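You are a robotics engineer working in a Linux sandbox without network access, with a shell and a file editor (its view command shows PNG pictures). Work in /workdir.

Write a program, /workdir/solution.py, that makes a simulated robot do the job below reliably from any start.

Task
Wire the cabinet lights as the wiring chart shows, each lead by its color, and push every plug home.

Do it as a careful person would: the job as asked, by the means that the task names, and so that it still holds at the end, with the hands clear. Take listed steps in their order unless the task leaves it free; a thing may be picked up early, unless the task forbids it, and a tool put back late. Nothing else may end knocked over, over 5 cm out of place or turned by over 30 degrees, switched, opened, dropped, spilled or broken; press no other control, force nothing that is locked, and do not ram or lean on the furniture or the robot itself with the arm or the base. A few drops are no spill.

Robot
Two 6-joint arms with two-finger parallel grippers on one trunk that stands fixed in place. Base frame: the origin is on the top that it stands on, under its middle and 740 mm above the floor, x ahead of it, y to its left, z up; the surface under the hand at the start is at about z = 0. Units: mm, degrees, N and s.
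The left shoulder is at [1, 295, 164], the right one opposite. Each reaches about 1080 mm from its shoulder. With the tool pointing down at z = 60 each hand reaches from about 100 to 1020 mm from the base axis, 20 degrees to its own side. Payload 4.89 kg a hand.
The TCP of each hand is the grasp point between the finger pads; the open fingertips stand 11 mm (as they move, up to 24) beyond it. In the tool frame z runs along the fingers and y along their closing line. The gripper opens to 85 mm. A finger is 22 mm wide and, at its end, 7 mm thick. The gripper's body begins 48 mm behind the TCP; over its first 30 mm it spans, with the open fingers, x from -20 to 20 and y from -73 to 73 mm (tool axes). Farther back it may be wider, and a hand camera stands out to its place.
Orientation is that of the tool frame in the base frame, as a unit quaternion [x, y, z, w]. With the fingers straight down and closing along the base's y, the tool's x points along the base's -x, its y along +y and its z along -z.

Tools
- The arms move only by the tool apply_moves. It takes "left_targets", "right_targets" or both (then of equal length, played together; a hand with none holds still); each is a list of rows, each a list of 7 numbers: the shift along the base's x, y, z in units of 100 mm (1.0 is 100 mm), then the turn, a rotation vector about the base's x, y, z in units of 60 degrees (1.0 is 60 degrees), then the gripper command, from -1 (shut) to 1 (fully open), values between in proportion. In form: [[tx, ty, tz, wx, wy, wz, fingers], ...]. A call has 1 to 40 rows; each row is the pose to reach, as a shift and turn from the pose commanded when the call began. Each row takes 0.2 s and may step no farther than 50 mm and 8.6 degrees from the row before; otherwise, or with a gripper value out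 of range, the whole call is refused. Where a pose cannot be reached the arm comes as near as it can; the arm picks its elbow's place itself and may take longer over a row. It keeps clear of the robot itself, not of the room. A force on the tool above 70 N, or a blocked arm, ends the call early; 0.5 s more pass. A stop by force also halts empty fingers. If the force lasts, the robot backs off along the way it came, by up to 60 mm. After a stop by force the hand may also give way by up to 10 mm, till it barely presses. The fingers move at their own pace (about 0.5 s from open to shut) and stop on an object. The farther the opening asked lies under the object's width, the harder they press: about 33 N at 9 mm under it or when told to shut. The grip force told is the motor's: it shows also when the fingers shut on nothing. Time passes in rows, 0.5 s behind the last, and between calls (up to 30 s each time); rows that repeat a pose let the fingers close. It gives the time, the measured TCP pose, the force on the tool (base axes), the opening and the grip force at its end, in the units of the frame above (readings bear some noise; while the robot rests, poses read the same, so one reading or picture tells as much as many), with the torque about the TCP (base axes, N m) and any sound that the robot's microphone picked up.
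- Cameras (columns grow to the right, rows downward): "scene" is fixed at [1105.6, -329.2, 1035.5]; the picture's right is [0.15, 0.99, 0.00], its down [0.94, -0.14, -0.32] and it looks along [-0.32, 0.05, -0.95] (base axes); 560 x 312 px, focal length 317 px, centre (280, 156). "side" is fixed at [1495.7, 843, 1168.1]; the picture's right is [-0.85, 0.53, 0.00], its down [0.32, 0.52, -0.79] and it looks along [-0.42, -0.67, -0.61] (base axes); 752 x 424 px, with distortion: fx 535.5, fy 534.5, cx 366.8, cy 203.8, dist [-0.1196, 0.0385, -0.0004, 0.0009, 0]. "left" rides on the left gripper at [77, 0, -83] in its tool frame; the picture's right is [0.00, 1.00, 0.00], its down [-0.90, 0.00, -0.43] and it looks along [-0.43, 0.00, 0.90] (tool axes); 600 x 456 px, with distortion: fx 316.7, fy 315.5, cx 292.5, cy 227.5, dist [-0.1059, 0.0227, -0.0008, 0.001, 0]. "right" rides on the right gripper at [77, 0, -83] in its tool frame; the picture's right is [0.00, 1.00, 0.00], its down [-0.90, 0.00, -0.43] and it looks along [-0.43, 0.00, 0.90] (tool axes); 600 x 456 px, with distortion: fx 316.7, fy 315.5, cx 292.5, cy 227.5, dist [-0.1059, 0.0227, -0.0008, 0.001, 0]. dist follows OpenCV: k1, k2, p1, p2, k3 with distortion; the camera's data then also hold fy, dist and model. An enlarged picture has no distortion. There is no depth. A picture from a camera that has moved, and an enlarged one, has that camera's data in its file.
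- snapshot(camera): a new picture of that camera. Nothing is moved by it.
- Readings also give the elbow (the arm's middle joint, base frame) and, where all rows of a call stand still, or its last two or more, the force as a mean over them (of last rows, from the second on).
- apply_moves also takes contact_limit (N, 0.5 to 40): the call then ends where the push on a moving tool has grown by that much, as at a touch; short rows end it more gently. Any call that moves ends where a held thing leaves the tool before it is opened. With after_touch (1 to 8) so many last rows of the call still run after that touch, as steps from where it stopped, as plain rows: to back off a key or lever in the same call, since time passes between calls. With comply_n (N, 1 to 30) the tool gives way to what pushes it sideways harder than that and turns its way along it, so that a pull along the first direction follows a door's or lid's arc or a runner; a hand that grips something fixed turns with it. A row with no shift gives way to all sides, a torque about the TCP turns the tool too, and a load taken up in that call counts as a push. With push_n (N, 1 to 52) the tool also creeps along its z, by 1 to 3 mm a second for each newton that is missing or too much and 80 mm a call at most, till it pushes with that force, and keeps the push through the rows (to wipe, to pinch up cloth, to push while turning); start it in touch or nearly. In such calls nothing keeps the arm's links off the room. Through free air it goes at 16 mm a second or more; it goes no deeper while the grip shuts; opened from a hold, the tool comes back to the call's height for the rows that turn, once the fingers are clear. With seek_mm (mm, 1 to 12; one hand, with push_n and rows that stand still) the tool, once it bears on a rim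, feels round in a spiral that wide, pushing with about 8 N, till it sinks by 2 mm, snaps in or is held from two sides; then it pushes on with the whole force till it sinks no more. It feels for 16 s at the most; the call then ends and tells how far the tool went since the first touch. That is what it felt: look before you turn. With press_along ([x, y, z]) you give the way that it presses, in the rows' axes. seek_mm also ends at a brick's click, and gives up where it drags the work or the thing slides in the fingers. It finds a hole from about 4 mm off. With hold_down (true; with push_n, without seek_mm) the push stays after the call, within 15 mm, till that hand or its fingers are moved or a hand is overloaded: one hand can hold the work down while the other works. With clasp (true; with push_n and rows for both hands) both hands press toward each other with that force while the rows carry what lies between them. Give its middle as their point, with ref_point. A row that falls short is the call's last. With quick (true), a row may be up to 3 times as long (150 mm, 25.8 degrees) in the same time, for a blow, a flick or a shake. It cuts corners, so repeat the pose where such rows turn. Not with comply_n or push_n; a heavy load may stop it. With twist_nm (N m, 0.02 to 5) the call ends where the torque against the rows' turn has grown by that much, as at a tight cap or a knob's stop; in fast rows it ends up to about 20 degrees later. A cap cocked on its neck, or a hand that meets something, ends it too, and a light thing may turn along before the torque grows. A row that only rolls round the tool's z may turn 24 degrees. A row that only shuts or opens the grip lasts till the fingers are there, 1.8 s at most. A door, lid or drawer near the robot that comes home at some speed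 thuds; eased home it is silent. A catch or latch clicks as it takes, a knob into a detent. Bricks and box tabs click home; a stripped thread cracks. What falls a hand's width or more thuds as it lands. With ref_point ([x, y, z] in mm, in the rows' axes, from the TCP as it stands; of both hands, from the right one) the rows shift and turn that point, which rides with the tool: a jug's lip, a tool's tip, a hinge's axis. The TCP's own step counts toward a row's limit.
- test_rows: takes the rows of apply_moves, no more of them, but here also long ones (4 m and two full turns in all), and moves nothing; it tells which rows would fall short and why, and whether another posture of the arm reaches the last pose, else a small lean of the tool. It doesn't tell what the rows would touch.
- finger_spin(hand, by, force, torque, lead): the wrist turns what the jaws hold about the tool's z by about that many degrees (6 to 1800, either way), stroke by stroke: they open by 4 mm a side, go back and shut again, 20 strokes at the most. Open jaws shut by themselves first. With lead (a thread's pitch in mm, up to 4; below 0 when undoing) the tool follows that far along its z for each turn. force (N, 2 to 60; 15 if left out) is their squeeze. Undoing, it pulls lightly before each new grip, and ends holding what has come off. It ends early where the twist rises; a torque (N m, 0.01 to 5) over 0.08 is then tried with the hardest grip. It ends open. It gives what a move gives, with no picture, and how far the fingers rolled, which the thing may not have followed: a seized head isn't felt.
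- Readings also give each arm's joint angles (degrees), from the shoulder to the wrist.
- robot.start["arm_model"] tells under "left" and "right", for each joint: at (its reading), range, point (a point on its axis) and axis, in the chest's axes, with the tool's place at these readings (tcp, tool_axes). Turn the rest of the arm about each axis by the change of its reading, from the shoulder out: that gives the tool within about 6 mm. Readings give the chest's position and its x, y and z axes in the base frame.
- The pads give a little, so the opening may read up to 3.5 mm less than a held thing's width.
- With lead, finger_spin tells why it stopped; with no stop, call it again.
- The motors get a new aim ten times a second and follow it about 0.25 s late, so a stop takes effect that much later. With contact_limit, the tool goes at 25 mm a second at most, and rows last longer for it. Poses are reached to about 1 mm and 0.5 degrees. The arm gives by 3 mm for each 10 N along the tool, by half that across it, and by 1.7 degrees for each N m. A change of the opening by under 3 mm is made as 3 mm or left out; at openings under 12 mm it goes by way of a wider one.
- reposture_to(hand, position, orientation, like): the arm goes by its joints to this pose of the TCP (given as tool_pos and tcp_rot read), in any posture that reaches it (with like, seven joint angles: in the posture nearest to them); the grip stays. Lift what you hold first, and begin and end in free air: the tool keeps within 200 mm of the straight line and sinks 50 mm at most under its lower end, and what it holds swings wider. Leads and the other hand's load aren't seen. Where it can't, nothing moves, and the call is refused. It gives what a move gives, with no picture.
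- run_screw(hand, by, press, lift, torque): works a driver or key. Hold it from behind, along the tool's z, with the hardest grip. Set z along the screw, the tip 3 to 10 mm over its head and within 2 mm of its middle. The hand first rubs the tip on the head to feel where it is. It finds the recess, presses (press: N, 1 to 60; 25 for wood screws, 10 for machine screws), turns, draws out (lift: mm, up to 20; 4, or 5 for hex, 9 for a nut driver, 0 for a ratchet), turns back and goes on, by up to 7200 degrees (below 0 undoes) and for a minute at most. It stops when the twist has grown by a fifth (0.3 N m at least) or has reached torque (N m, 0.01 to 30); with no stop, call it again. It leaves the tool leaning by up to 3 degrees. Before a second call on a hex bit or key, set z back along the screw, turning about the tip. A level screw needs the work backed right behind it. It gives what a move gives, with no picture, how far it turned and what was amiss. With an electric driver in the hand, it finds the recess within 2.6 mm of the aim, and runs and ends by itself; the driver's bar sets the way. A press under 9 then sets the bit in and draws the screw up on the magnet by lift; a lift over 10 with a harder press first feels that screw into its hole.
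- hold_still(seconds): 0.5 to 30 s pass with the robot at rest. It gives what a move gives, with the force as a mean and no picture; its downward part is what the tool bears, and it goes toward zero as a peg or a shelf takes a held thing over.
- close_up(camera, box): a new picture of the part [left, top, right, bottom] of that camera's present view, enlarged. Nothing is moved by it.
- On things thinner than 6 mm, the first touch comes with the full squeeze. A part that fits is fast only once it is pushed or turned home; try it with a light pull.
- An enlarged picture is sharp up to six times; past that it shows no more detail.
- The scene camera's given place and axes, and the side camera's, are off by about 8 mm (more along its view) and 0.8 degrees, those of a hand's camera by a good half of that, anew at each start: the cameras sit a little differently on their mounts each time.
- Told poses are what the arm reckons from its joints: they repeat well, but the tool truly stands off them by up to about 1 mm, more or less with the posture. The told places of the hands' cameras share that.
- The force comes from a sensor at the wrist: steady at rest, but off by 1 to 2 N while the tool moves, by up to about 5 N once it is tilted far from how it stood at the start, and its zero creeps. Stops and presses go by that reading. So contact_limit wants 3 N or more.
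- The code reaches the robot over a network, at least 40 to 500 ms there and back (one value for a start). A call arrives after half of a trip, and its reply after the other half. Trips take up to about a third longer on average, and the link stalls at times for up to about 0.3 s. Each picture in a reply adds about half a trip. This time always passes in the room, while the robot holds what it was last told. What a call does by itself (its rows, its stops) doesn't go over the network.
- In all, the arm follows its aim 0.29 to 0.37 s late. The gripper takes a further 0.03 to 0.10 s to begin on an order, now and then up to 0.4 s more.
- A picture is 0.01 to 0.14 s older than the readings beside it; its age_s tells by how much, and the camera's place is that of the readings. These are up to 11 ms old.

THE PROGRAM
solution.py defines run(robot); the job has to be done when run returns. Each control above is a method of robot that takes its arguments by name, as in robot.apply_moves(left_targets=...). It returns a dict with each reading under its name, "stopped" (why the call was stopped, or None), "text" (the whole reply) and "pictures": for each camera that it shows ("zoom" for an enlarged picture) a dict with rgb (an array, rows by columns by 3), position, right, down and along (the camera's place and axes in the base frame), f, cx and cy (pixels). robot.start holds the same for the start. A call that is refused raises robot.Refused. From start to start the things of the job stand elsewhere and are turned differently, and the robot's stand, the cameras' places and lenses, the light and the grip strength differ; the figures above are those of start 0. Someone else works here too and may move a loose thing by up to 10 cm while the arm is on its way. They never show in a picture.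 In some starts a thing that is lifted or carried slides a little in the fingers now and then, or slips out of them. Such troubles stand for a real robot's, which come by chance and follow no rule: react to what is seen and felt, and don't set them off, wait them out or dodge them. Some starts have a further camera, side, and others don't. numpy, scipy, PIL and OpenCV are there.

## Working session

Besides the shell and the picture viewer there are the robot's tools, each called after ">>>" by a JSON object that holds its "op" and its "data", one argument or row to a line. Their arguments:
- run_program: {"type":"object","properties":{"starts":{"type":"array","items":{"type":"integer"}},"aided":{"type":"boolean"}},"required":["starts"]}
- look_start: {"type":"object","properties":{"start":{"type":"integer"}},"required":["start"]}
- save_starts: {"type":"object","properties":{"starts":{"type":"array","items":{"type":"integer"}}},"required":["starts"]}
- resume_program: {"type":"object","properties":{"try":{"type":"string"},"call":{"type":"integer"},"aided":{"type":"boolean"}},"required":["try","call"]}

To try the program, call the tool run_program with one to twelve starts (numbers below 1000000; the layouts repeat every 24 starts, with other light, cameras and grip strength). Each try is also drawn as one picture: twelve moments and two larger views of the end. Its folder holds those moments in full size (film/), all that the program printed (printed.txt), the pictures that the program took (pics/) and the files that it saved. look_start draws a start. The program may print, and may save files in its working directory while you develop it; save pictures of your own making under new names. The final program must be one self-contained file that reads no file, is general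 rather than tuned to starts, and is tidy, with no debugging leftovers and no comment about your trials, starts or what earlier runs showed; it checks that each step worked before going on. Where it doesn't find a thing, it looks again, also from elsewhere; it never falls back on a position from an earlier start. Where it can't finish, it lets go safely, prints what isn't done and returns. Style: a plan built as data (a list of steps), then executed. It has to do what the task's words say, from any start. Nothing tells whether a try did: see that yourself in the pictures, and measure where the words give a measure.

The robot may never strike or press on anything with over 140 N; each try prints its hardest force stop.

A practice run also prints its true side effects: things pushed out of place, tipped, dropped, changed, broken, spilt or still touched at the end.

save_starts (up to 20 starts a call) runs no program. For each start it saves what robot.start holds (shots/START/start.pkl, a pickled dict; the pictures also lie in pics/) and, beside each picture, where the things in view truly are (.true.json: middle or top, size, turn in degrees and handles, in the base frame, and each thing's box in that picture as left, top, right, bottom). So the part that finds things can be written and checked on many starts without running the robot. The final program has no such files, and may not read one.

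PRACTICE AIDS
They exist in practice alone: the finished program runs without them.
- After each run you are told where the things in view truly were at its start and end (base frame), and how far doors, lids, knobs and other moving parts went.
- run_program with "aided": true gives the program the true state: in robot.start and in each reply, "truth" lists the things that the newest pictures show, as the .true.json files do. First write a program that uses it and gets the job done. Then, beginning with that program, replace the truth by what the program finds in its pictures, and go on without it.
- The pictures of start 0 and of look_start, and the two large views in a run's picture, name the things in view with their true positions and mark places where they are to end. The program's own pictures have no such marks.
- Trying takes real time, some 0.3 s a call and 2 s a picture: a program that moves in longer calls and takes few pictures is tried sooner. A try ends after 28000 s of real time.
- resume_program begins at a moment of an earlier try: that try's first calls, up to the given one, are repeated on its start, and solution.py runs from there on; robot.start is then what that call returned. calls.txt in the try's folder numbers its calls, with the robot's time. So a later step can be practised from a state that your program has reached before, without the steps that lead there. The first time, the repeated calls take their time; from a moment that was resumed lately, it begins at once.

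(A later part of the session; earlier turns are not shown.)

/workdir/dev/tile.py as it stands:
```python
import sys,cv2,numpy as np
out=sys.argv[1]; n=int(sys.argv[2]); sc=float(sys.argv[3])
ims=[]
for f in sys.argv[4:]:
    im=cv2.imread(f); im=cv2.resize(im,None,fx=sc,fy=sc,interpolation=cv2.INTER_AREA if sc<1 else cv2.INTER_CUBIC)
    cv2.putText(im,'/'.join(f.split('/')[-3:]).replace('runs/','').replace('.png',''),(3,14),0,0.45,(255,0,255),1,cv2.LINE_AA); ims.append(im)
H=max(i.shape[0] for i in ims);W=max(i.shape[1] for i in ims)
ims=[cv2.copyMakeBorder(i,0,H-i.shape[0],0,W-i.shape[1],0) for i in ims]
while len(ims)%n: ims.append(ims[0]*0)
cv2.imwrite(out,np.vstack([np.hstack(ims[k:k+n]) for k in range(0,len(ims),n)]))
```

>>> {"op": "run_program", "data": {
  "starts": [13,9,15,4,22,6],
  "aided": true
}}

```text
start 13: the program ran to its end; ended at 33 s after 20 calls; force stops 0; side effects: none; picture: runs/008_start13/film.png
truly, at the start (base frame, mm): red light lead middle [936.0, -522.0, 3.0]; red plug middle [821.0, -560.0, 7.0], turned 85.0 degrees; red plug middle [831.0, -464.0, 7.0], turned 85.0 degrees; yellow light lead middle [849.0, -433.0, 3.0]; yellow plug middle [750.0, -500.0, 7.0], turned 101.0 degrees; yellow plug middle [732.0, -406.0, 7.0], turned 101.0 degrees; blue light lead middle [876.0, -208.0, 3.0]; blue plug middle [787.0, -288.0, 7.0], turned 108.0 degrees; blue plug middle [757.0, -197.0, 7.0], turned 108.0 degrees; green light lead middle [857.0, -80.0, 3.0]; green plug middle [757.0, -145.0, 7.0], turned 99.0 degrees; green plug middle [741.0, -50.0, 7.0], turned 99.0 degrees; contents label middle [660.0, 145.0, 75.0], turned 90.0 degrees; wiring chart middle [479.0, -458.0, 133.0], turned 93.0 degrees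; label feeder middle [634.0, 145.0, 38.0], turned 90.0 degrees; shelf pin tub middle [755.0, 85.0, 17.0], turned 90.0 degrees
truly, at the end (base frame, mm): red light lead middle [936.0, -522.0, 3.0]; red plug middle [821.0, -560.0, 7.0], turned 85.0 degrees; red plug middle [831.0, -464.0, 7.0], turned 85.0 degrees; yellow light lead middle [849.0, -433.0, 3.0]; yellow plug middle [750.0, -500.0, 7.0], turned 101.0 degrees; yellow plug middle [732.0, -406.0, 7.0], turned 101.0 degrees; blue light lead middle [876.0, -208.0, 3.0]; blue plug middle [787.0, -288.0, 7.0], turned 108.0 degrees; blue plug middle [757.0, -197.0, 7.0], turned 108.0 degrees; green light lead middle [857.0, -80.0, 3.0]; green plug middle [757.0, -145.0, 7.0], turned 99.0 degrees; green plug middle [741.0, -50.0, 7.0], turned 99.0 degrees; wiring chart middle [479.0, -458.0, 133.0], turned 93.0 degrees; carton leaflet middle [476.0, 495.0, 133.0], turned 90.0 degrees; contents label middle [660.0, 145.0, 75.0], turned 90.0 degrees
  t 3.1 l pos [399.4 259.8 419.8] err [-0.6 -0.2 -0.2] F [-0.1  0.5 -0.5] open 85.1 j [ 4.2 94.1  4.3]   
  t 5.3 r pos [ 679.3 -439.4  359.5] err [-0.7  0.6 -0.5] F [ 0.1  0.  -0.1] open 85.1 j [-14.3  70.1 -14.1]   
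0.8164452314376831 [ 687. -524.    0.] 0.0
chart [-1.82359226e+01  2.27843971e+01  4.08798459e-15  6.40705064e+01
  5.81263490e+01  9.90065919e+01 -1.59287612e+01]
  t 8.3 r pos [ 592.  -493.8  319.6] err [-0.2  0.2 -0. ] F [ 0.2 -1.8 -2.9] open 85.1 j [-18.2  64.1 -15.8]   
top [-2.04129929e+01  2.76320811e+01 -2.27253265e-15  8.50918834e+01
  1.12733697e+02  9.00027533e+01 -2.04161967e+01]
  t 10.9 r pos [ 723.6 -524.2  147.6] err [-0.4 -0.2  0.6] F [0.9 0.3 0. ] open 85.1 j [-20.4  84.9 -20.2]   
s0 [-2.52007190e+01  4.25469242e+01  1.91926254e-15  6.04227764e+01
  1.02979040e+02  9.00023496e+01  4.47943778e+01]
  t 14.2 r pos [ 812.6 -626.4  147.3] err [-0.7 -0.   0.3] F [ 0.4 -0.4  0.3] open 85.1 j [-25.2  60.3  44.7]   
s1 [-2.22746038e+01  3.80112600e+01 -2.25158703e-14  6.77275777e+01
  9.61451690e+01  1.07627418e+02  1.19206631e+02]
  t 17.8 r pos [ 729.4 -628.7  147.6] err [-0.4  0.1 -0.7] F [ 1.4 -1.2 -1.5] open 85.1 j [-22.3  67.8 119.2]   
s2 [-1.09655264e+01  3.56465105e+01  1.58677652e-14  7.08364302e+01
  9.35830859e+01  1.05409616e+02  1.30780021e+02]
  t 20.1 r pos [ 729.6 -479.1  148.5] err [-0.2 -0.3  0.2] F [ 0.7 -1.  -1.1] open 85.1 j [-10.9  70.8 130.7]   
s3 [7.69869275e+00 4.09846488e+01 1.14763650e-15 6.07231227e+01
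 8.46166855e+01 1.00532691e+02 1.49270045e+02]
  t 22.8 r pos [ 729.  -238.8  148.5] err [-0.8 -0.   0.2] F [ 0.7 -0.6 -1.2] open 85.1 j [  7.8  61.1 149.3]   
  t 26.4 r pos [ 729.3 -239.1  148.8] err [-0.5 -0.3  0.5] F [ 0.7 -0.7  0.4] open 85.1 j [ 3.9 80.7 74.1]   
p1 [1.08977077e+01 3.98025540e+01 3.96174884e-15 4.60259733e+01
 8.58380197e+01 9.00026161e+01 1.08936899e+01]
  t 29.2 r pos [ 783.  -143.7  276.7] err [-1.   0.3 -0.3] F [ 0.1 -0.4 -0.5] open 85.1 j [10.9 46.4 10.9]   
p2 [-1.87403134e+01  3.23015319e+01 -5.96354003e-16  5.83092704e+01
  9.06205185e+01  9.00027501e+01 -1.87435607e+01]
  t 32.5 r pos [ 783.2 -524.   277.3] err [-0.8  0.   0.3] F [-0.6  0.  -0.1] open 85.1 j [-18.8  58.2 -18.9]

start 9: the program ran to its end; ended at 33 s after 20 calls; force stops 0; side effects: none; picture: runs/008_start9/film.png
truly, at the start (base frame, mm): red light lead middle [1017.0, -550.0, 3.0]; red plug middle [909.0, -605.0, 7.0], turned 93.0 degrees; red plug middle [904.0, -509.0, 7.0], turned 93.0 degrees; yellow light lead middle [932.0, -440.0, 3.0]; yellow plug middle [816.0, -467.0, 7.0], turned 80.0 degrees; yellow plug middle [833.0, -373.0, 7.0], turned 80.0 degrees; blue light lead middle [1019.0, -221.0, 3.0]; blue plug middle [915.0, -280.0, 7.0], turned 96.0 degrees; blue plug middle [904.0, -185.0, 7.0], turned 96.0 degrees; green light lead middle [851.0, 11.0, 3.0]; green plug middle [734.0, -16.0, 7.0], turned 79.0 degrees; green plug middle [751.0, 78.0, 7.0], turned 79.0 degrees; wiring chart middle [576.0, -384.0, 133.0], turned 89.0 degrees
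truly, at the end (base frame, mm): red light lead middle [1017.0, -550.0, 3.0]; red plug middle [909.0, -605.0, 7.0], turned 93.0 degrees; red plug middle [904.0, -509.0, 7.0], turned 93.0 degrees; yellow light lead middle [932.0, -440.0, 3.0]; yellow plug middle [816.0, -467.0, 7.0], turned 80.0 degrees; yellow plug middle [833.0, -373.0, 7.0], turned 80.0 degrees; blue light lead middle [1019.0, -221.0, 3.0]; blue plug middle [915.0, -280.0, 7.0], turned 96.0 degrees; blue plug middle [904.0, -185.0, 7.0], turned 96.0 degrees; green light lead middle [851.0, 11.0, 3.0]; green plug middle [734.0, -16.0, 7.0], turned 79.0 degrees; green plug middle [751.0, 78.0, 7.0], turned 79.0 degrees; wiring chart middle [577.0, -383.0, 133.0], turned 88.0 degrees
  t 2.4 l pos [399.1 259.8 420.5] err [-0.9 -0.2  0.5] F [-0.1 -0.5  0.3] open 85.2 j [ 4.1 94.   4.2]   
  t 4.6 r pos [ 680.  -440.3  359.6] err [ 0.  -0.3 -0.4] F [ 0.   0.2 -0.4] open 85.2 j [-14.3  70.  -14.4]   
0.8368595242500305 [ 794. -475.    0.] 0.0
chart [-1.20292636e+01  4.14623817e+01 -3.48746190e-15  3.43700182e+01
  4.63817245e+01  9.59825315e+01 -1.04507498e+01]
  t 7.8 r pos [ 699.4 -445.6  319.7] err [ 0.2 -0.6  0.1] F [ 2.2 -1.1  1.6] open 85.2 j [-12.   34.5 -10.5]   
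top [-1.40628524e+01  4.13370883e+01 -1.02223468e-15  6.25168238e+01
  1.03854980e+02  9.00039757e+01 -1.40569721e+01]
  t 10.3 r pos [ 831.  -474.9  147.5] err [0.  0.1 0.5] F [ 0.4 -0.1  0. ] open 85.2 j [-14.   61.9 -14. ]   
s0 [-1.91712349e+01  6.12463723e+01  1.40477798e-14  2.57238857e+01
  8.69713417e+01  9.00039212e+01  5.08344733e+01]
  t 13.6 r pos [ 920.1 -577.7  147. ] err [-0.2 -0.3  0. ] F [ 0.1  0.4 -0.2] open 85.2 j [-19.2  25.6  50.7]   
s1 [-1.63202281e+01  5.45996296e+01  1.43661801e-14  3.75237060e+01
  8.07135454e+01  1.06538688e+02  1.25347018e+02]
  t 17.0 r pos [ 836.8 -580.4  148.5] err [-0.  -0.6  0.2] F [ 1.7  0.1 -0.1] open 85.2 j [-16.3  38.  125.3]   
s2 [-6.19524752e+00  5.36262230e+01  7.85166498e-15  3.86649747e+01
  7.81506438e+01  1.04292553e+02  1.35591500e+02]
  t 19.3 r pos [ 836.7 -429.8  148.2] err [-0.1 -0.  -0.1] F [ 1.6  0.1 -0.4] open 85.2 j [ -6.1  39.3 135.5]   
s3 None
  t 22.1 r pos [ 836.9 -189.3  149.7] err [0.1 0.5 1.4] F [ 0.9  0.  -0.2] open 85.2 j [ 10.    4.2 151.5]   
  t 25.7 r pos [ 836.6 -190.1  148. ] err [-0.2 -0.3 -0.3] F [-0.3 -0.1 -0.6] open 85.2 j [ 7.  52.1 77.1]   
p1 None
  t 28.1 r pos [ 873.2 -124.1  236.9] err [-17.8 -29.1 -40.1] F [ 0.4 -0.3 -0.4] open 85.2 j [11.   6.3 32.3]   
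p2 None
  t 32.3 r pos [ 873.9 -504.2  237.4] err [-17.1 -29.2 -39.6] F [ 0.1 -0.3 -0.6] open 85.2 j [-15.3  37.6   6. ]

start 15: the program ran to its end; ended at 27 s after 20 calls; force stops 0; side effects: none; picture: runs/008_start15/film.png
truly, at the start (base frame, mm): red light lead middle [827.0, -727.0, 3.0]; red plug middle [719.0, -778.0, 7.0], turned 92.0 degrees; red plug middle [716.0, -682.0, 7.0], turned 92.0 degrees; yellow light lead middle [839.0, -580.0, 3.0]; yellow plug middle [719.0, -572.0, 7.0], turned 63.0 degrees; yellow plug middle [763.0, -487.0, 7.0], turned 63.0 degrees; blue light lead middle [892.0, -402.0, 3.0]; blue plug middle [774.0, -420.0, 7.0], turned 75.0 degrees; blue plug middle [798.0, -328.0, 7.0], turned 75.0 degrees; green light lead middle [715.0, -77.0, 3.0]; green plug middle [624.0, -156.0, 7.0], turned 107.0 degrees; green plug middle [596.0, -64.0, 7.0], turned 107.0 degrees; wiring chart middle [425.0, -553.0, 133.0], turned 100.0 degrees; contents label middle [660.0, 95.0, 75.0], turned 90.0 degrees; label feeder middle [634.0, 95.0, 38.0], turned 90.0 degrees
truly, at the end (base frame, mm): red light lead middle [827.0, -727.0, 3.0]; red plug middle [719.0, -778.0, 7.0], turned 92.0 degrees; red plug middle [716.0, -682.0, 7.0], turned 92.0 degrees; yellow light lead middle [839.0, -580.0, 3.0]; yellow plug middle [719.0, -572.0, 7.0], turned 63.0 degrees; yellow plug middle [763.0, -487.0, 7.0], turned 63.0 degrees; blue light lead middle [892.0, -402.0, 3.0]; blue plug middle [774.0, -420.0, 7.0], turned 75.0 degrees; blue plug middle [798.0, -328.0, 7.0], turned 75.0 degrees; green light lead middle [715.0, -77.0, 3.0]; green plug middle [624.0, -156.0, 7.0], turned 107.0 degrees; green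 plug middle [596.0, -64.0, 7.0], turned 107.0 degrees; carton leaflet middle [476.0, 445.0, 133.0], turned 90.0 degrees; wiring chart middle [425.0, -553.0, 133.0], turned 100.0 degrees
  t 2.5 l pos [399.3 259.3 420.1] err [-0.7 -0.7  0.1] F [ 0.  -0.4  0.2] open 85.3 j [ 4.3 94.1  4.3]   
  t 5.4 r pos [ 679.5 -439.8  359.6] err [-0.5  0.2 -0.4] F [-0.8 -1.   0.1] open 85.3 j [-14.3  70.3 -14.4]   
0.7922157049179077 [ 686. -577.    0.] 0.0
chart [-2.26699138e+01  2.37502477e+01  1.45492835e-14  6.28537660e+01
  5.85471784e+01  1.01106137e+02 -1.98819459e+01]
  t 7.7 r pos [ 591.1 -547.5  319.7] err [-0.1 -0.5  0.1] F [0.  0.3 0.4] open 85.3 j [-22.7  63.1 -19.9]   
top [-2.46802715e+01  2.87993503e+01  5.13750780e-15  8.32947749e+01
  1.12082377e+02  8.99974116e+01 -2.46757825e+01]
  t 9.5 r pos [ 722.6 -576.7  147.2] err [-0.4  0.3  0.2] F [-0.1 -0.3  0.3] open 85.3 j [-24.6  82.9 -24.5]   
s0 [-2.87333445e+01  4.48486488e+01  2.46506685e-14  5.63815535e+01
  1.01218446e+02  8.99973530e+01  4.12710746e+01]
  t 12.1 r pos [ 811.8 -679.5  147.2] err [-0.5 -0.1  0.2] F [-0.4 -0.4 -0.5] open 85.3 j [-28.8  56.6  41.3]   
s1 [-2.60543420e+01  3.97097130e+01  4.10281744e-15  6.51506215e+01
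  9.64449676e+01  1.08210786e+02  1.15300279e+02]
  t 14.9 r pos [ 728.8 -682.7  148.5] err [-0.  -0.9  0.2] F [ 0.9 -0.6 -0.5] open 85.3 j [-26.1  65.4 115.3]   
s2 [-1.51014120e+01  3.58052989e+01 -8.43551842e-15  7.08670928e+01
  9.49042968e+01  1.06289932e+02  1.26588063e+02]
  t 16.5 r pos [ 728.4 -531.8  147.8] err [-0.4 -0.  -0.5] F [ 0.3 -0.5 -1. ] open 85.3 j [-15.1  70.9 126.7]   
s3 [ 3.67056577e+00  3.86113953e+01 -6.60356976e-15  6.49833566e+01
  8.72420239e+01  1.01687390e+02  1.45358625e+02]
  t 18.7 r pos [ 728.5 -291.6  148.3] err [-0.3  0.2 -0. ] F [ 0.2 -1.1 -0.5] open 85.3 j [  3.7  64.9 145.4]   
  t 21.4 r pos [ 728.6 -292.   148.4] err [-0.2 -0.2  0.1] F [-0.3 -0.9 -0.2] open 85.3 j [-0.5 83.2 69.3]   
p1 [ 6.92727015e+00  3.64712605e+01 -1.61725831e-14  5.16017398e+01
  8.80612400e+01  8.99973848e+01  6.93172566e+00]
  t 23.9 r pos [ 782.5 -196.9  276.7] err [-0.5  0.1 -0.3] F [-0.1 -1.  -0.7] open 85.3 j [ 6.9 52.   7. ]   
p2 [-2.27006107e+01  3.36129132e+01 -8.81318326e-15  5.62517095e+01
  8.98528735e+01  8.99974102e+01 -2.26961238e+01]
  t 26.6 r pos [ 782.7 -577.5  276.6] err [-0.3 -0.5 -0.4] F [-0.1 -0.3  0. ] open 85.3 j [-22.9  56.4 -22.7]

start 4: the program ran to its end; ended at 27 s after 20 calls; force stops 0; side effects: none; picture: runs/008_start4/film.png
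truly, at the start (base frame, mm): red light lead middle [925.0, -532.0, 3.0]; red plug middle [819.0, -589.0, 7.0], turned 95.0 degrees; red plug middle [812.0, -493.0, 7.0], turned 95.0 degrees; yellow light lead middle [930.0, -348.0, 4.0]; yellow plug middle [830.0, -414.0, 7.0], turned 97.0 degrees; yellow plug middle [814.0, -318.0, 7.0], turned 101.0 degrees; blue light lead middle [1039.0, -299.0, -2.0]; blue plug middle [919.0, -322.0, 7.0], turned 79.0 degrees; blue plug middle [945.0, -226.0, 7.0], turned 74.0 degrees; green light lead middle [885.0, -22.0, 3.0]; green plug middle [802.0, -109.0, 7.0], turned 112.0 degrees; green plug middle [765.0, -20.0, 7.0], turned 113.0 degrees; wiring chart middle [515.0, -407.0, 133.0], turned 89.0 degrees; contents label middle [710.0, 195.0, 75.0], turned 90.0 degrees; label feeder middle [684.0, 195.0, 38.0], turned 90.0 degrees; shelf pin tub middle [805.0, 135.0, 17.0], turned 90.0 degrees
truly, at the end (base frame, mm): red light lead middle [925.0, -532.0, 3.0]; red plug middle [819.0, -589.0, 7.0], turned 95.0 degrees; red plug middle [812.0, -493.0, 7.0], turned 95.0 degrees; yellow light lead middle [930.0, -348.0, 4.0]; yellow plug middle [830.0, -414.0, 7.0], turned 97.0 degrees; yellow plug middle [814.0, -318.0, 7.0], turned 101.0 degrees; blue light lead middle [1039.0, -299.0, -2.0]; blue plug middle [919.0, -322.0, 7.0], turned 79.0 degrees; blue plug middle [945.0, -226.0, 7.0], turned 74.0 degrees; green light lead middle [885.0, -22.0, 3.0]; green plug middle [802.0, -109.0, 7.0], turned 112.0 degrees; green plug middle [765.0, -20.0, 7.0], turned 113.0 degrees; wiring chart middle [515.0, -407.0, 133.0], turned 89.0 degrees
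  t 2.8 l pos [399.7 258.9 419.4] err [-0.3 -1.1 -0.6] F [0.  0.2 0.2] open 85.1 j [ 4.3 94.2  4.3]   
  t 4.8 r pos [ 679.8 -439.7  359.3] err [-0.2  0.3 -0.7] F [-0.3  0.5  0.6] open 85.1 j [-14.3  70.1 -14.3]   
0.7968677282333374 [ 745. -480.    0.] 0.0
chart [-1.32797685e+01  3.16433313e+01  3.97482038e-15  5.06774060e+01
  5.30020837e+01  9.65913417e+01 -1.15510069e+01]
  t 7.3 r pos [ 649.9 -450.1  320.1] err [-0.3 -0.1  0.5] F [-2.2  2.2  0.1] open 85.1 j [-13.3  50.7 -11.6]   
top [-1.54224697e+01  3.44588611e+01  1.37187556e-15  7.41692614e+01
  1.08640797e+02  8.99965380e+01 -1.54210101e+01]
  t 9.2 r pos [ 781.1 -480.   147.2] err [-0.9  0.   0.2] F [ 0.2 -0.2  0.4] open 85.1 j [-15.4  73.9 -15.3]   
s0 [-2.06501639e+01  5.03474742e+01  2.43923415e-15  4.63866428e+01
  9.67467908e+01  8.99965372e+01  4.93512950e+01]
  t 11.9 r pos [ 871.1 -582.5  146.2] err [-0.2 -0.1 -0.8] F [-0.2  0.2  0.3] open 85.1 j [-20.6  46.1  49.5]   
s1 [-1.77010958e+01  4.55162799e+01 -6.29418119e-15  5.42807339e+01
  8.88083110e+01  1.06801636e+02  1.23926334e+02]
  t 14.9 r pos [ 787.8 -585.1  148.9] err [-0.  -0.3  0.6] F [-1.2  0.6  0. ] open 85.1 j [-17.7  54.5 124. ]   
s2 [-6.98046313e+00  4.44235733e+01 -8.99662156e-15  5.54825081e+01
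  8.59737329e+01  1.04477004e+02  1.34800303e+02]
  t 16.6 r pos [ 787.6 -434.7  148.3] err [-0.2  0.1 -0. ] F [-1.5  1.1  0.5] open 85.1 j [ -6.8  55.7 134.9]   
s3 [1.01713532e+01 5.32320841e+01 2.32249606e-15 3.85627154e+01
 7.42904098e+01 9.97979538e+01 1.51679666e+02]
  t 18.8 r pos [ 787.8 -194.8  148.7] err [-0.  -0.   0.4] F [-1.4  0.5  0.7] open 85.1 j [ 10.3  38.5 151.8]   
  t 21.7 r pos [ 787.6 -195.2  148.4] err [-0.2 -0.4  0.1] F [0.6 0.  0.4] open 85.1 j [ 7.1 65.5 76.9]   
p1 None
  t 24.4 r pos [ 841.8 -100.2  276.6] err [-0.2 -0.2 -0.4] F [0.2 0.8 0.2] open 85.1 j [13.1  9.8 13.2]   
p2 [-14.23726221  41.62596316   0.          42.89003788  84.52867522
  89.99653794 -14.23580264]
  t 27.1 r pos [ 841.7 -480.3  276.9] err [-0.3 -0.3 -0.1] F [0.1 0.9 0.6] open 85.1 j [-14.3  42.8 -14.1]

start 22: the program ran to its end; ended at 26 s after 20 calls; force stops 0; side effects: none; picture: runs/008_start22/film.png
truly, at the start (base frame, mm): red light lead middle [807.0, -640.0, 3.0]; red plug middle [690.0, -663.0, 7.0], turned 79.0 degrees; red plug middle [709.0, -569.0, 7.0], turned 77.0 degrees; yellow light lead middle [838.0, -537.0, 3.0]; yellow plug middle [720.0, -509.0, 7.0], turned 53.0 degrees; yellow plug middle [780.0, -433.0, 7.0], turned 52.0 degrees; blue light lead middle [785.0, -210.0, 3.0]; blue plug middle [692.0, -286.0, 7.0], turned 105.0 degrees; blue plug middle [667.0, -193.0, 7.0], turned 105.0 degrees; green light lead middle [720.0, -62.0, 3.0]; green plug middle [604.0, -90.0, 7.0], turned 80.0 degrees; green plug middle [620.0, 4.0, 7.0], turned 80.0 degrees; carton leaflet middle [432.0, 493.0, 133.0], turned 92.0 degrees; wiring chart middle [419.0, -426.0, 133.0], turned 96.0 degrees; parts carton front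 top flap middle [636.0, 410.0, 2.0], turned to 0.0 degrees (shut 90.0, open 0.0); parts carton left top flap middle [640.0, 375.0, 9.0], turned to 0.0 degrees (shut 90.0, open 0.0)
truly, at the end (base frame, mm): red light lead middle [807.0, -640.0, 3.0]; red plug middle [690.0, -663.0, 7.0], turned 79.0 degrees; red plug middle [709.0, -569.0, 7.0], turned 77.0 degrees; yellow light lead middle [838.0, -537.0, 3.0]; yellow plug middle [720.0, -509.0, 7.0], turned 53.0 degrees; yellow plug middle [780.0, -433.0, 7.0], turned 52.0 degrees; blue light lead middle [785.0, -210.0, 3.0]; blue plug middle [692.0, -286.0, 7.0], turned 105.0 degrees; blue plug middle [667.0, -193.0, 7.0], turned 105.0 degrees; green light lead middle [720.0, -62.0, 3.0]; green plug middle [604.0, -90.0, 7.0], turned 80.0 degrees; green plug middle [620.0, 4.0, 7.0], turned 80.0 degrees; wiring chart middle [419.0, -426.0, 133.0], turned 96.0 degrees; carton leaflet middle [432.0, 493.0, 133.0], turned 92.0 degrees; contents label middle [610.0, 145.0, 75.0], turned 90.0 degrees; label feeder middle [584.0, 145.0, 38.0], turned 90.0 degrees
truly, parts that move: parts carton front top flap turns from 90 (shut) to 0 (open) degrees: 0 at the start, 0 to 0 on the way, 0 at the end; parts carton left top flap turns from 90 (shut) to 0 (open) degrees: 0 at the start, 0 to 0 on the way, 0 at the end
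  t 2.3 l pos [399.5 260.1 419.7] err [-0.5  0.1 -0.3] F [ 0.1  0.6 -0.1] open 85.3 j [ 4.5 93.9  4.5]   
  t 4.2 r pos [ 680.4 -440.4  360.3] err [ 0.4 -0.4  0.3] F [-0.2  0.  -0.1] open 85.3 j [-14.4  69.8 -14.3]   
0.8171662092208862 [ 636. -526.    0.] 0.0
chart [-1.99499306e+01  1.52989564e+01 -2.78378126e-15  7.42728112e+01
  6.11050343e+01  9.98105249e+01 -1.74467697e+01]
  t 6.5 r pos [ 540.6 -496.2  319.7] err [-0.6 -0.2  0.1] F [ 0.1 -0.7  1.5] open 85.3 j [-20.1  74.5 -17.4]   
top [-2.22530287e+01  2.13551995e+01 -2.58184688e-15  9.44886289e+01
  1.15848217e+02  9.00003968e+01 -2.22530972e+01]
  t 8.3 r pos [ 672.9 -525.8  147. ] err [-0.1  0.2  0. ] F [ 0.2 -0.5  0.4] open 85.3 j [-22.2  94.1 -22. ]   
s0 [-2.70635790e+01  3.55982605e+01  1.39149267e-15  7.23267133e+01
  1.07932234e+02  9.00008122e+01  4.29359950e+01]
  t 10.9 r pos [ 762.5 -628.5  147.3] err [ 0.2 -0.1  0.3] F [-0.7  0.7 -0.2] open 85.3 j [-27.1  72.1  42.9]   
s1 [-2.40390185e+01  3.13107690e+01  7.78612279e-15  7.89402519e+01
  1.01208515e+02  1.07913317e+02  1.17387584e+02]
  t 13.7 r pos [ 678.9 -630.3  148.2] err [ 0.1  0.5 -0.1] F [-1.7 -0.4  0.5] open 85.3 j [-24.   78.8 117.6]   
s2 [-1.19627986e+01  2.88529864e+01  6.11151627e-15  8.18566717e+01
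  9.80197074e+01  1.05658828e+02  1.29805405e+02]
  t 15.5 r pos [ 679.2 -480.3  148.2] err [ 0.4  0.5 -0.1] F [-0.9 -0.6 -0.2] open 85.3 j [-11.9  81.7 129.8]   
s3 [8.09492666e+00 3.38788785e+01 1.25714090e-14 7.26625963e+01
 8.93894343e+01 1.00428830e+02 1.49661756e+02]
  t 17.5 r pos [ 679.3 -240.3  148.3] err [ 0.5  0.5 -0. ] F [-0.8 -1.1  0.6] open 85.3 j [  8.2  72.3 149.8]   
  t 20.3 r pos [ 678.9 -240.5  148.4] err [0.1 0.3 0.1] F [0.4 0.2 0.1] open 85.3 j [ 4.2 90.5 74.1]   
p1 [1.15195190e+01 3.15355896e+01 1.39149267e-15 5.95318716e+01
 9.10734026e+01 9.00001912e+01 1.15192653e+01]
  t 22.8 r pos [ 732.6 -146.   277.2] err [-0.4  0.   0.2] F [-0.5  0.6 -0.3] open 85.3 j [11.6 59.7 11.5]   
p2 [-2.02973555e+01  2.46592845e+01 -6.85807103e-15  6.99226968e+01
  9.45864478e+01  9.00003721e+01 -2.02974347e+01]
  t 25.5 r pos [ 732.9 -525.8  277.6] err [-0.1  0.2  0.6] F [-0.5  0.6  0.4] open 85.3 j [-20.3  70.1 -20.3]

start 6: the program ran to its end; ended at 31 s after 20 calls; force stops 0; side effects: none; picture: runs/008_start6/film.png
truly, at the start (base frame, mm): red light lead middle [883.0, -581.0, 3.0]; red plug middle [789.0, -655.0, 7.0], turned 105.0 degrees; red plug middle [764.0, -563.0, 7.0], turned 105.0 degrees; yellow light lead middle [907.0, -381.0, 3.0]; yellow plug middle [824.0, -468.0, 7.0], turned 113.0 degrees; yellow plug middle [787.0, -380.0, 7.0], turned 113.0 degrees; blue light lead middle [1013.0, -204.0, 1.0]; blue plug middle [912.0, -268.0, 7.0], turned 99.0 degrees; blue plug middle [897.0, -173.0, 7.0], turned 99.0 degrees; green light lead middle [870.0, 54.0, 3.0]; green plug middle [789.0, -24.0, 7.0], turned 117.0 degrees; green plug middle [745.0, 61.0, 7.0], turned 117.0 degrees; wiring chart middle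 [480.0, -440.0, 133.0], turned 82.0 degrees; contents label middle [710.0, 195.0, 75.0], turned 90.0 degrees; label feeder middle [684.0, 195.0, 38.0], turned 90.0 degrees; shelf pin tub middle [805.0, 135.0, 17.0], turned 90.0 degrees
truly, at the end (base frame, mm): red light lead middle [883.0, -581.0, 3.0]; red plug middle [789.0, -655.0, 7.0], turned 105.0 degrees; red plug middle [764.0, -563.0, 7.0], turned 105.0 degrees; yellow light lead middle [907.0, -381.0, 3.0]; yellow plug middle [824.0, -468.0, 7.0], turned 113.0 degrees; yellow plug middle [787.0, -380.0, 7.0], turned 113.0 degrees; blue light lead middle [1013.0, -204.0, 1.0]; blue plug middle [912.0, -268.0, 7.0], turned 99.0 degrees; blue plug middle [897.0, -173.0, 7.0], turned 99.0 degrees; green light lead middle [870.0, 54.0, 3.0]; green plug middle [789.0, -24.0, 7.0], turned 117.0 degrees; green plug middle [745.0, 61.0, 7.0], turned 117.0 degrees; wiring chart middle [480.0, -440.0, 133.0], turned 82.0 degrees
  t 2.8 l pos [399.9 260.1 419.5] err [-0.1  0.1 -0.5] F [-0.6  0.1  0.2] open 85.3 j [ 4.2 94.2  4.2]   
  t 5.6 r pos [ 679.7 -440.6  359.6] err [-0.3 -0.6 -0.4] F [-0.4  0.5  0. ] open 85.3 j [-14.4  70.2 -14.4]   
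0.8078979253768921 [ 740. -482.    0.] 0.0
chart [-1.35318498e+01  3.08050851e+01 -1.14634736e-14  5.20514098e+01
  5.35521426e+01  9.67217694e+01 -1.17707398e+01]
  t 8.2 r pos [ 645.5 -452.4  319.6] err [ 0.3 -0.4 -0. ] F [-0.3  1.2 -0.6] open 85.3 j [-13.6  52.  -11.8]   
top [-1.56828647e+01  3.38306025e+01 -6.08739628e-15  7.52740424e+01
  1.09107943e+02  9.00025985e+01 -1.56800533e+01]
  t 10.3 r pos [ 776.6 -482.2  146.7] err [-0.4 -0.2 -0.3] F [0.2 0.1 0. ] open 85.3 j [-15.7  74.9 -15.6]   
s0 [-2.08994106e+01  4.94893710e+01 -3.02429395e-14  4.80403580e+01
  9.75330261e+01  9.00025991e+01  4.91034001e+01]
  t 13.3 r pos [ 866.2 -584.3  147. ] err [-0.1  0.1  0. ] F [ 0.2  0.  -0.4] open 85.3 j [-20.9  47.7  49.2]   
s1 [-1.79360876e+01  4.47519879e+01 -2.51253897e-14  5.57315326e+01
  8.95550060e+01  1.06853752e+02  1.23686453e+02]
  t 16.4 r pos [ 782.9 -587.7  148.6] err [ 0.1 -0.9  0.3] F [-0.4 -0.3  0. ] open 85.3 j [-18.   55.8 123.6]   
s2 [-7.15470707e+00  4.36217188e+01 -1.21983123e-14  5.69799330e+01
  8.67028954e+01  1.04526260e+02  1.34627150e+02]
  t 18.3 r pos [ 782.7 -436.8  148.1] err [-0.1 -0.  -0.2] F [-0.2 -0.6 -0.4] open 85.3 j [ -7.2  57.3 134.5]   
s3 [ 1.01124126e+01  5.20642813e+01 -4.15559089e-14  4.08161468e+01
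  7.53761747e+01  9.98228529e+01  1.51622682e+02]
  t 20.6 r pos [ 782.6 -197.1  148.2] err [-0.2 -0.3 -0.1] F [-0.1 -0.2 -0.5] open 85.3 j [ 10.1  41.1 151.6]   
  t 23.8 r pos [ 783.  -197.4  148.1] err [ 0.2 -0.6 -0.2] F [-0.1  0.   0.1] open 85.3 j [ 6.9 66.6 76.7]   
p1 None
  t 26.4 r pos [ 836.5 -102.2  277.3] err [-0.5 -0.2  0.3] F [-0.2 -0.1 -0.5] open 85.3 j [13.  15.1 13.1]   
p2 [-1.44703196e+01  4.07050032e+01 -8.29406758e-15  4.45303332e+01
  8.52386345e+01  9.00025985e+01 -1.44675082e+01]
  t 30.2 r pos [ 836.8 -482.1  277.1] err [-0.2 -0.1  0.1] F [ 0.2  0.  -0.2] open 85.3 j [-14.5  44.6 -14.4]
```

```bash
cd /workdir; ls -ld --time-style=full-iso runs/*
```

```text
drwxr-xr-x 4 agent agent 4096 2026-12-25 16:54:19.331966309 +0000 runs/003_start0
drwxr-xr-x 4 agent agent 4096 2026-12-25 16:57:23.339974070 +0000 runs/004_start0
drwxr-xr-x 4 agent agent 4096 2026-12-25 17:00:40.955982405 +0000 runs/005_start0
drwxr-xr-x 4 agent agent 4096 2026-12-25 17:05:31.399994656 +0000 runs/006_start0
drwxr-xr-x 4 agent agent 4096 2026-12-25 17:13:12.540014106 +0000 runs/007_start0
drwxr-xr-x 4 agent agent 4096 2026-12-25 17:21:34.692035286 +0000 runs/008_start13
drwxr-xr-x 4 agent agent 4096 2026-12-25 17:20:52.644033512 +0000 runs/008_start15
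drwxr-xr-x 4 agent agent 4096 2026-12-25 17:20:50.544033424 +0000 runs/008_start22
drwxr-xr-x 4 agent agent 4096 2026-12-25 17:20:50.080033404 +0000 runs/008_start4
drwxr-xr-x 4 agent agent 4096 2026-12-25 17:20:52.912033524 +0000 runs/008_start6
drwxr-xr-x 4 agent agent 4096 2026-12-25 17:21:40.572035534 +0000 runs/008_start9
```

```bash
cd /workdir; python3 dev/tile.py dev/t.png 4 0.75 runs/008_start{13,9,15,4,22,6}/pics/002_right.png runs/008_start13/pics/00[4-9]_right.png runs/008_start{15,4,22,6}/pics/009_right.png; ls runs/008_start13/pics | head -40 | tr '\n' ' '
```

```text
000_left.json 000_left.png 000_right.json 000_right.png 000_scene.json 000_scene.png 000_side.json 000_side.png 004_right.json 004_right.png 006_right.json 006_right.png 009_right.json 009_right.png 011_right.json 011_right.png 014_right.json 014_right.png 016_right.json 016_right.png 019_right.json 019_right.png 023_right.json 023_right.png 025_right.json 025_right.png [ WARN:0@0.007] global loadsave.cpp:275 findDecoder imread_('runs/008_start13/pics/002_right.png'): can't open/read file: check file path/integrity
Traceback (most recent call last):
  File "/workdir/dev/tile.py", line 5, in <module>
    im=cv2.imread(f); im=cv2.resize(im,None,fx=sc,fy=sc,interpolation=cv2.INTER_AREA if sc<1 else cv2.INTER_CUBIC)
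                         ~~~~~~~~~~^^^^^^^^^^^^^^^^^^^^^^^^^^^^^^^^^^^^^^^^^^^^^^^^^^^^^^^^^^^^^^^^^^^^^^^^^^^^^^^
cv2.error: OpenCV(4.12.0) /io/opencv/modules/imgproc/src/resize.cpp:4208: error: (-215:Assertion failed) !ssize.empty() in function 'resize'
```

View /workdir/dev/t.png

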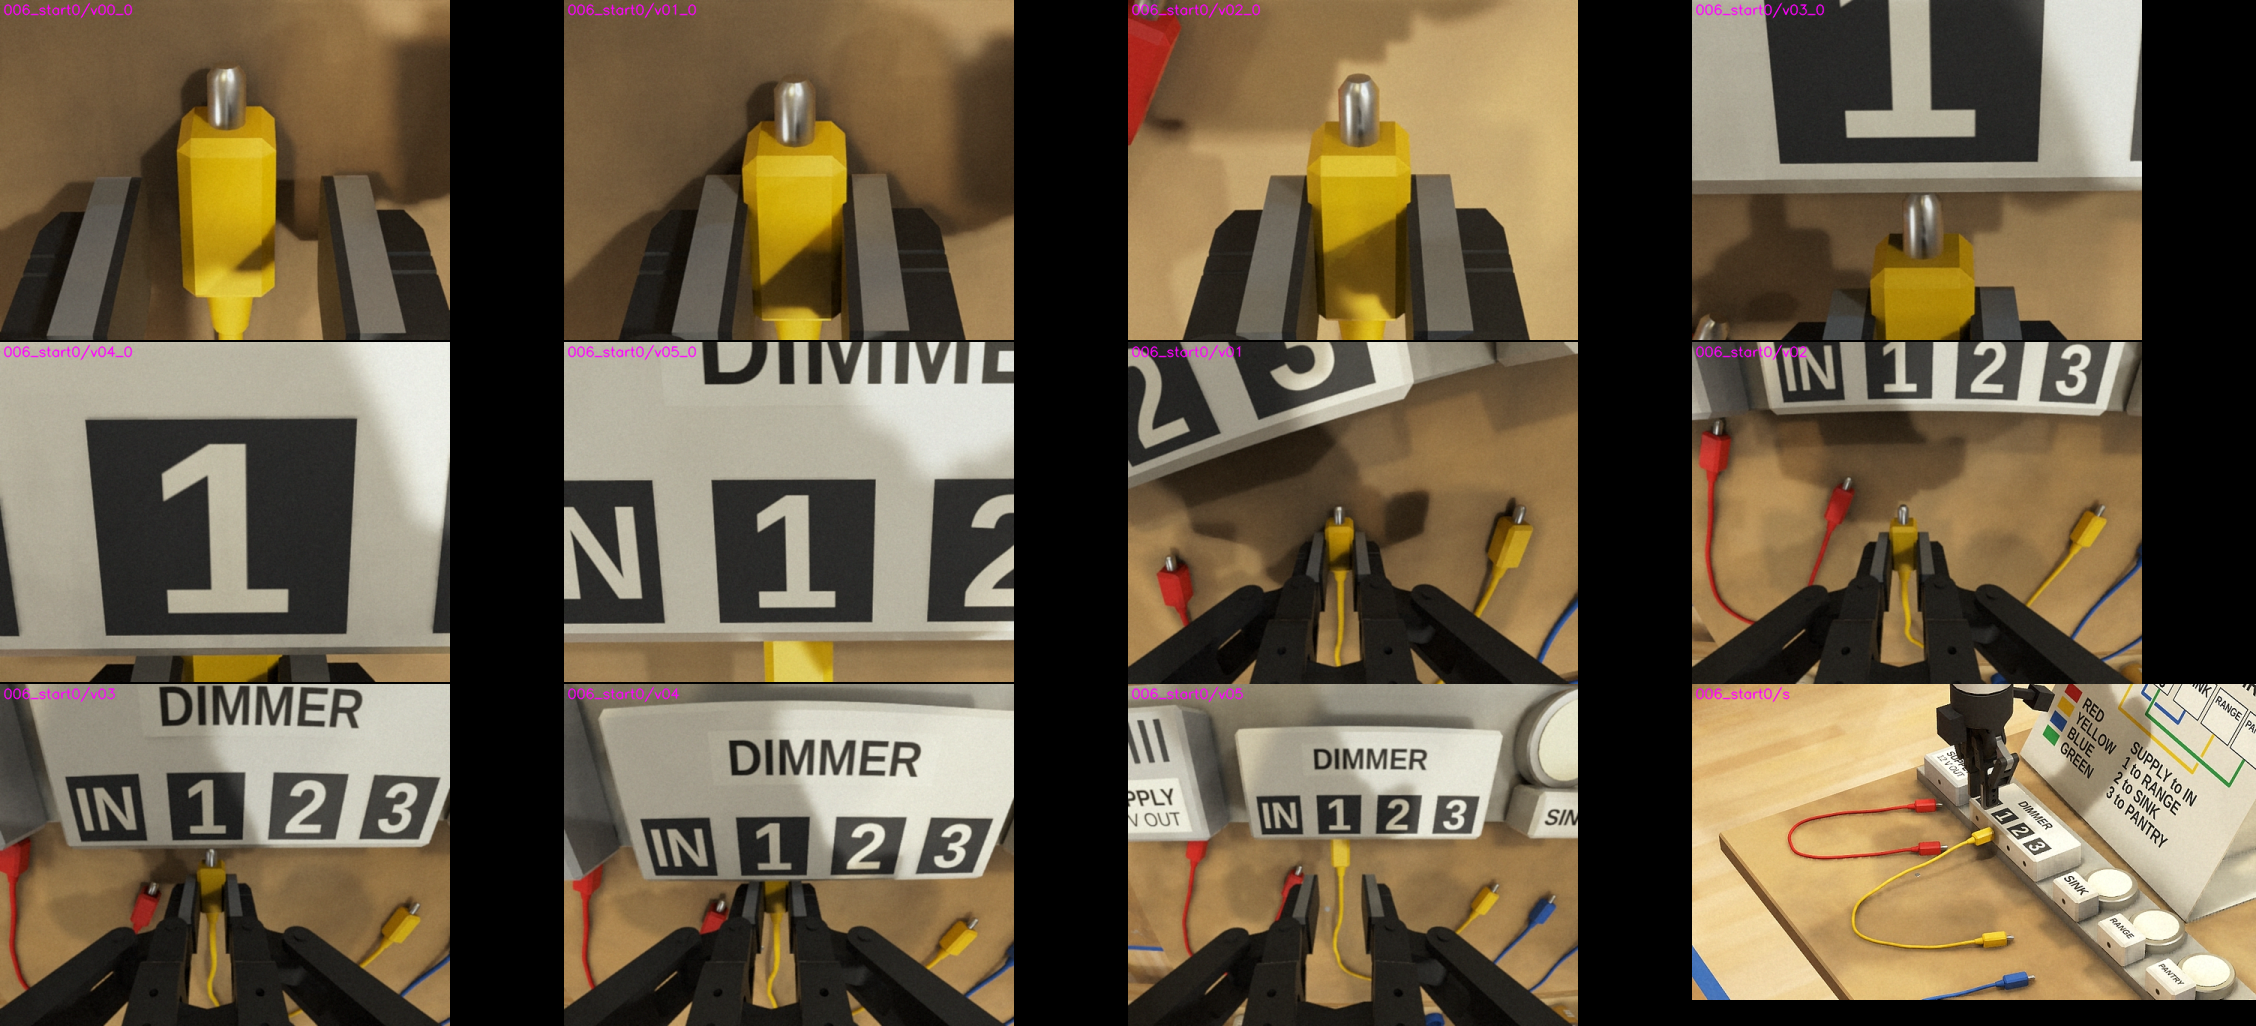

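```bash
cd /workdir; P(){ ls runs/008_start$1/pics/*_right.png | sed -n "$2p"; }; python3 dev/tile.py dev/t.png 4 0.7 $(for s in 13 9 15 4 22 6; do P $s 3; done) $(P 13 5,10) $(for s in 15 4 22 6; do P $s 9; done)
```

```text
(no output)
```

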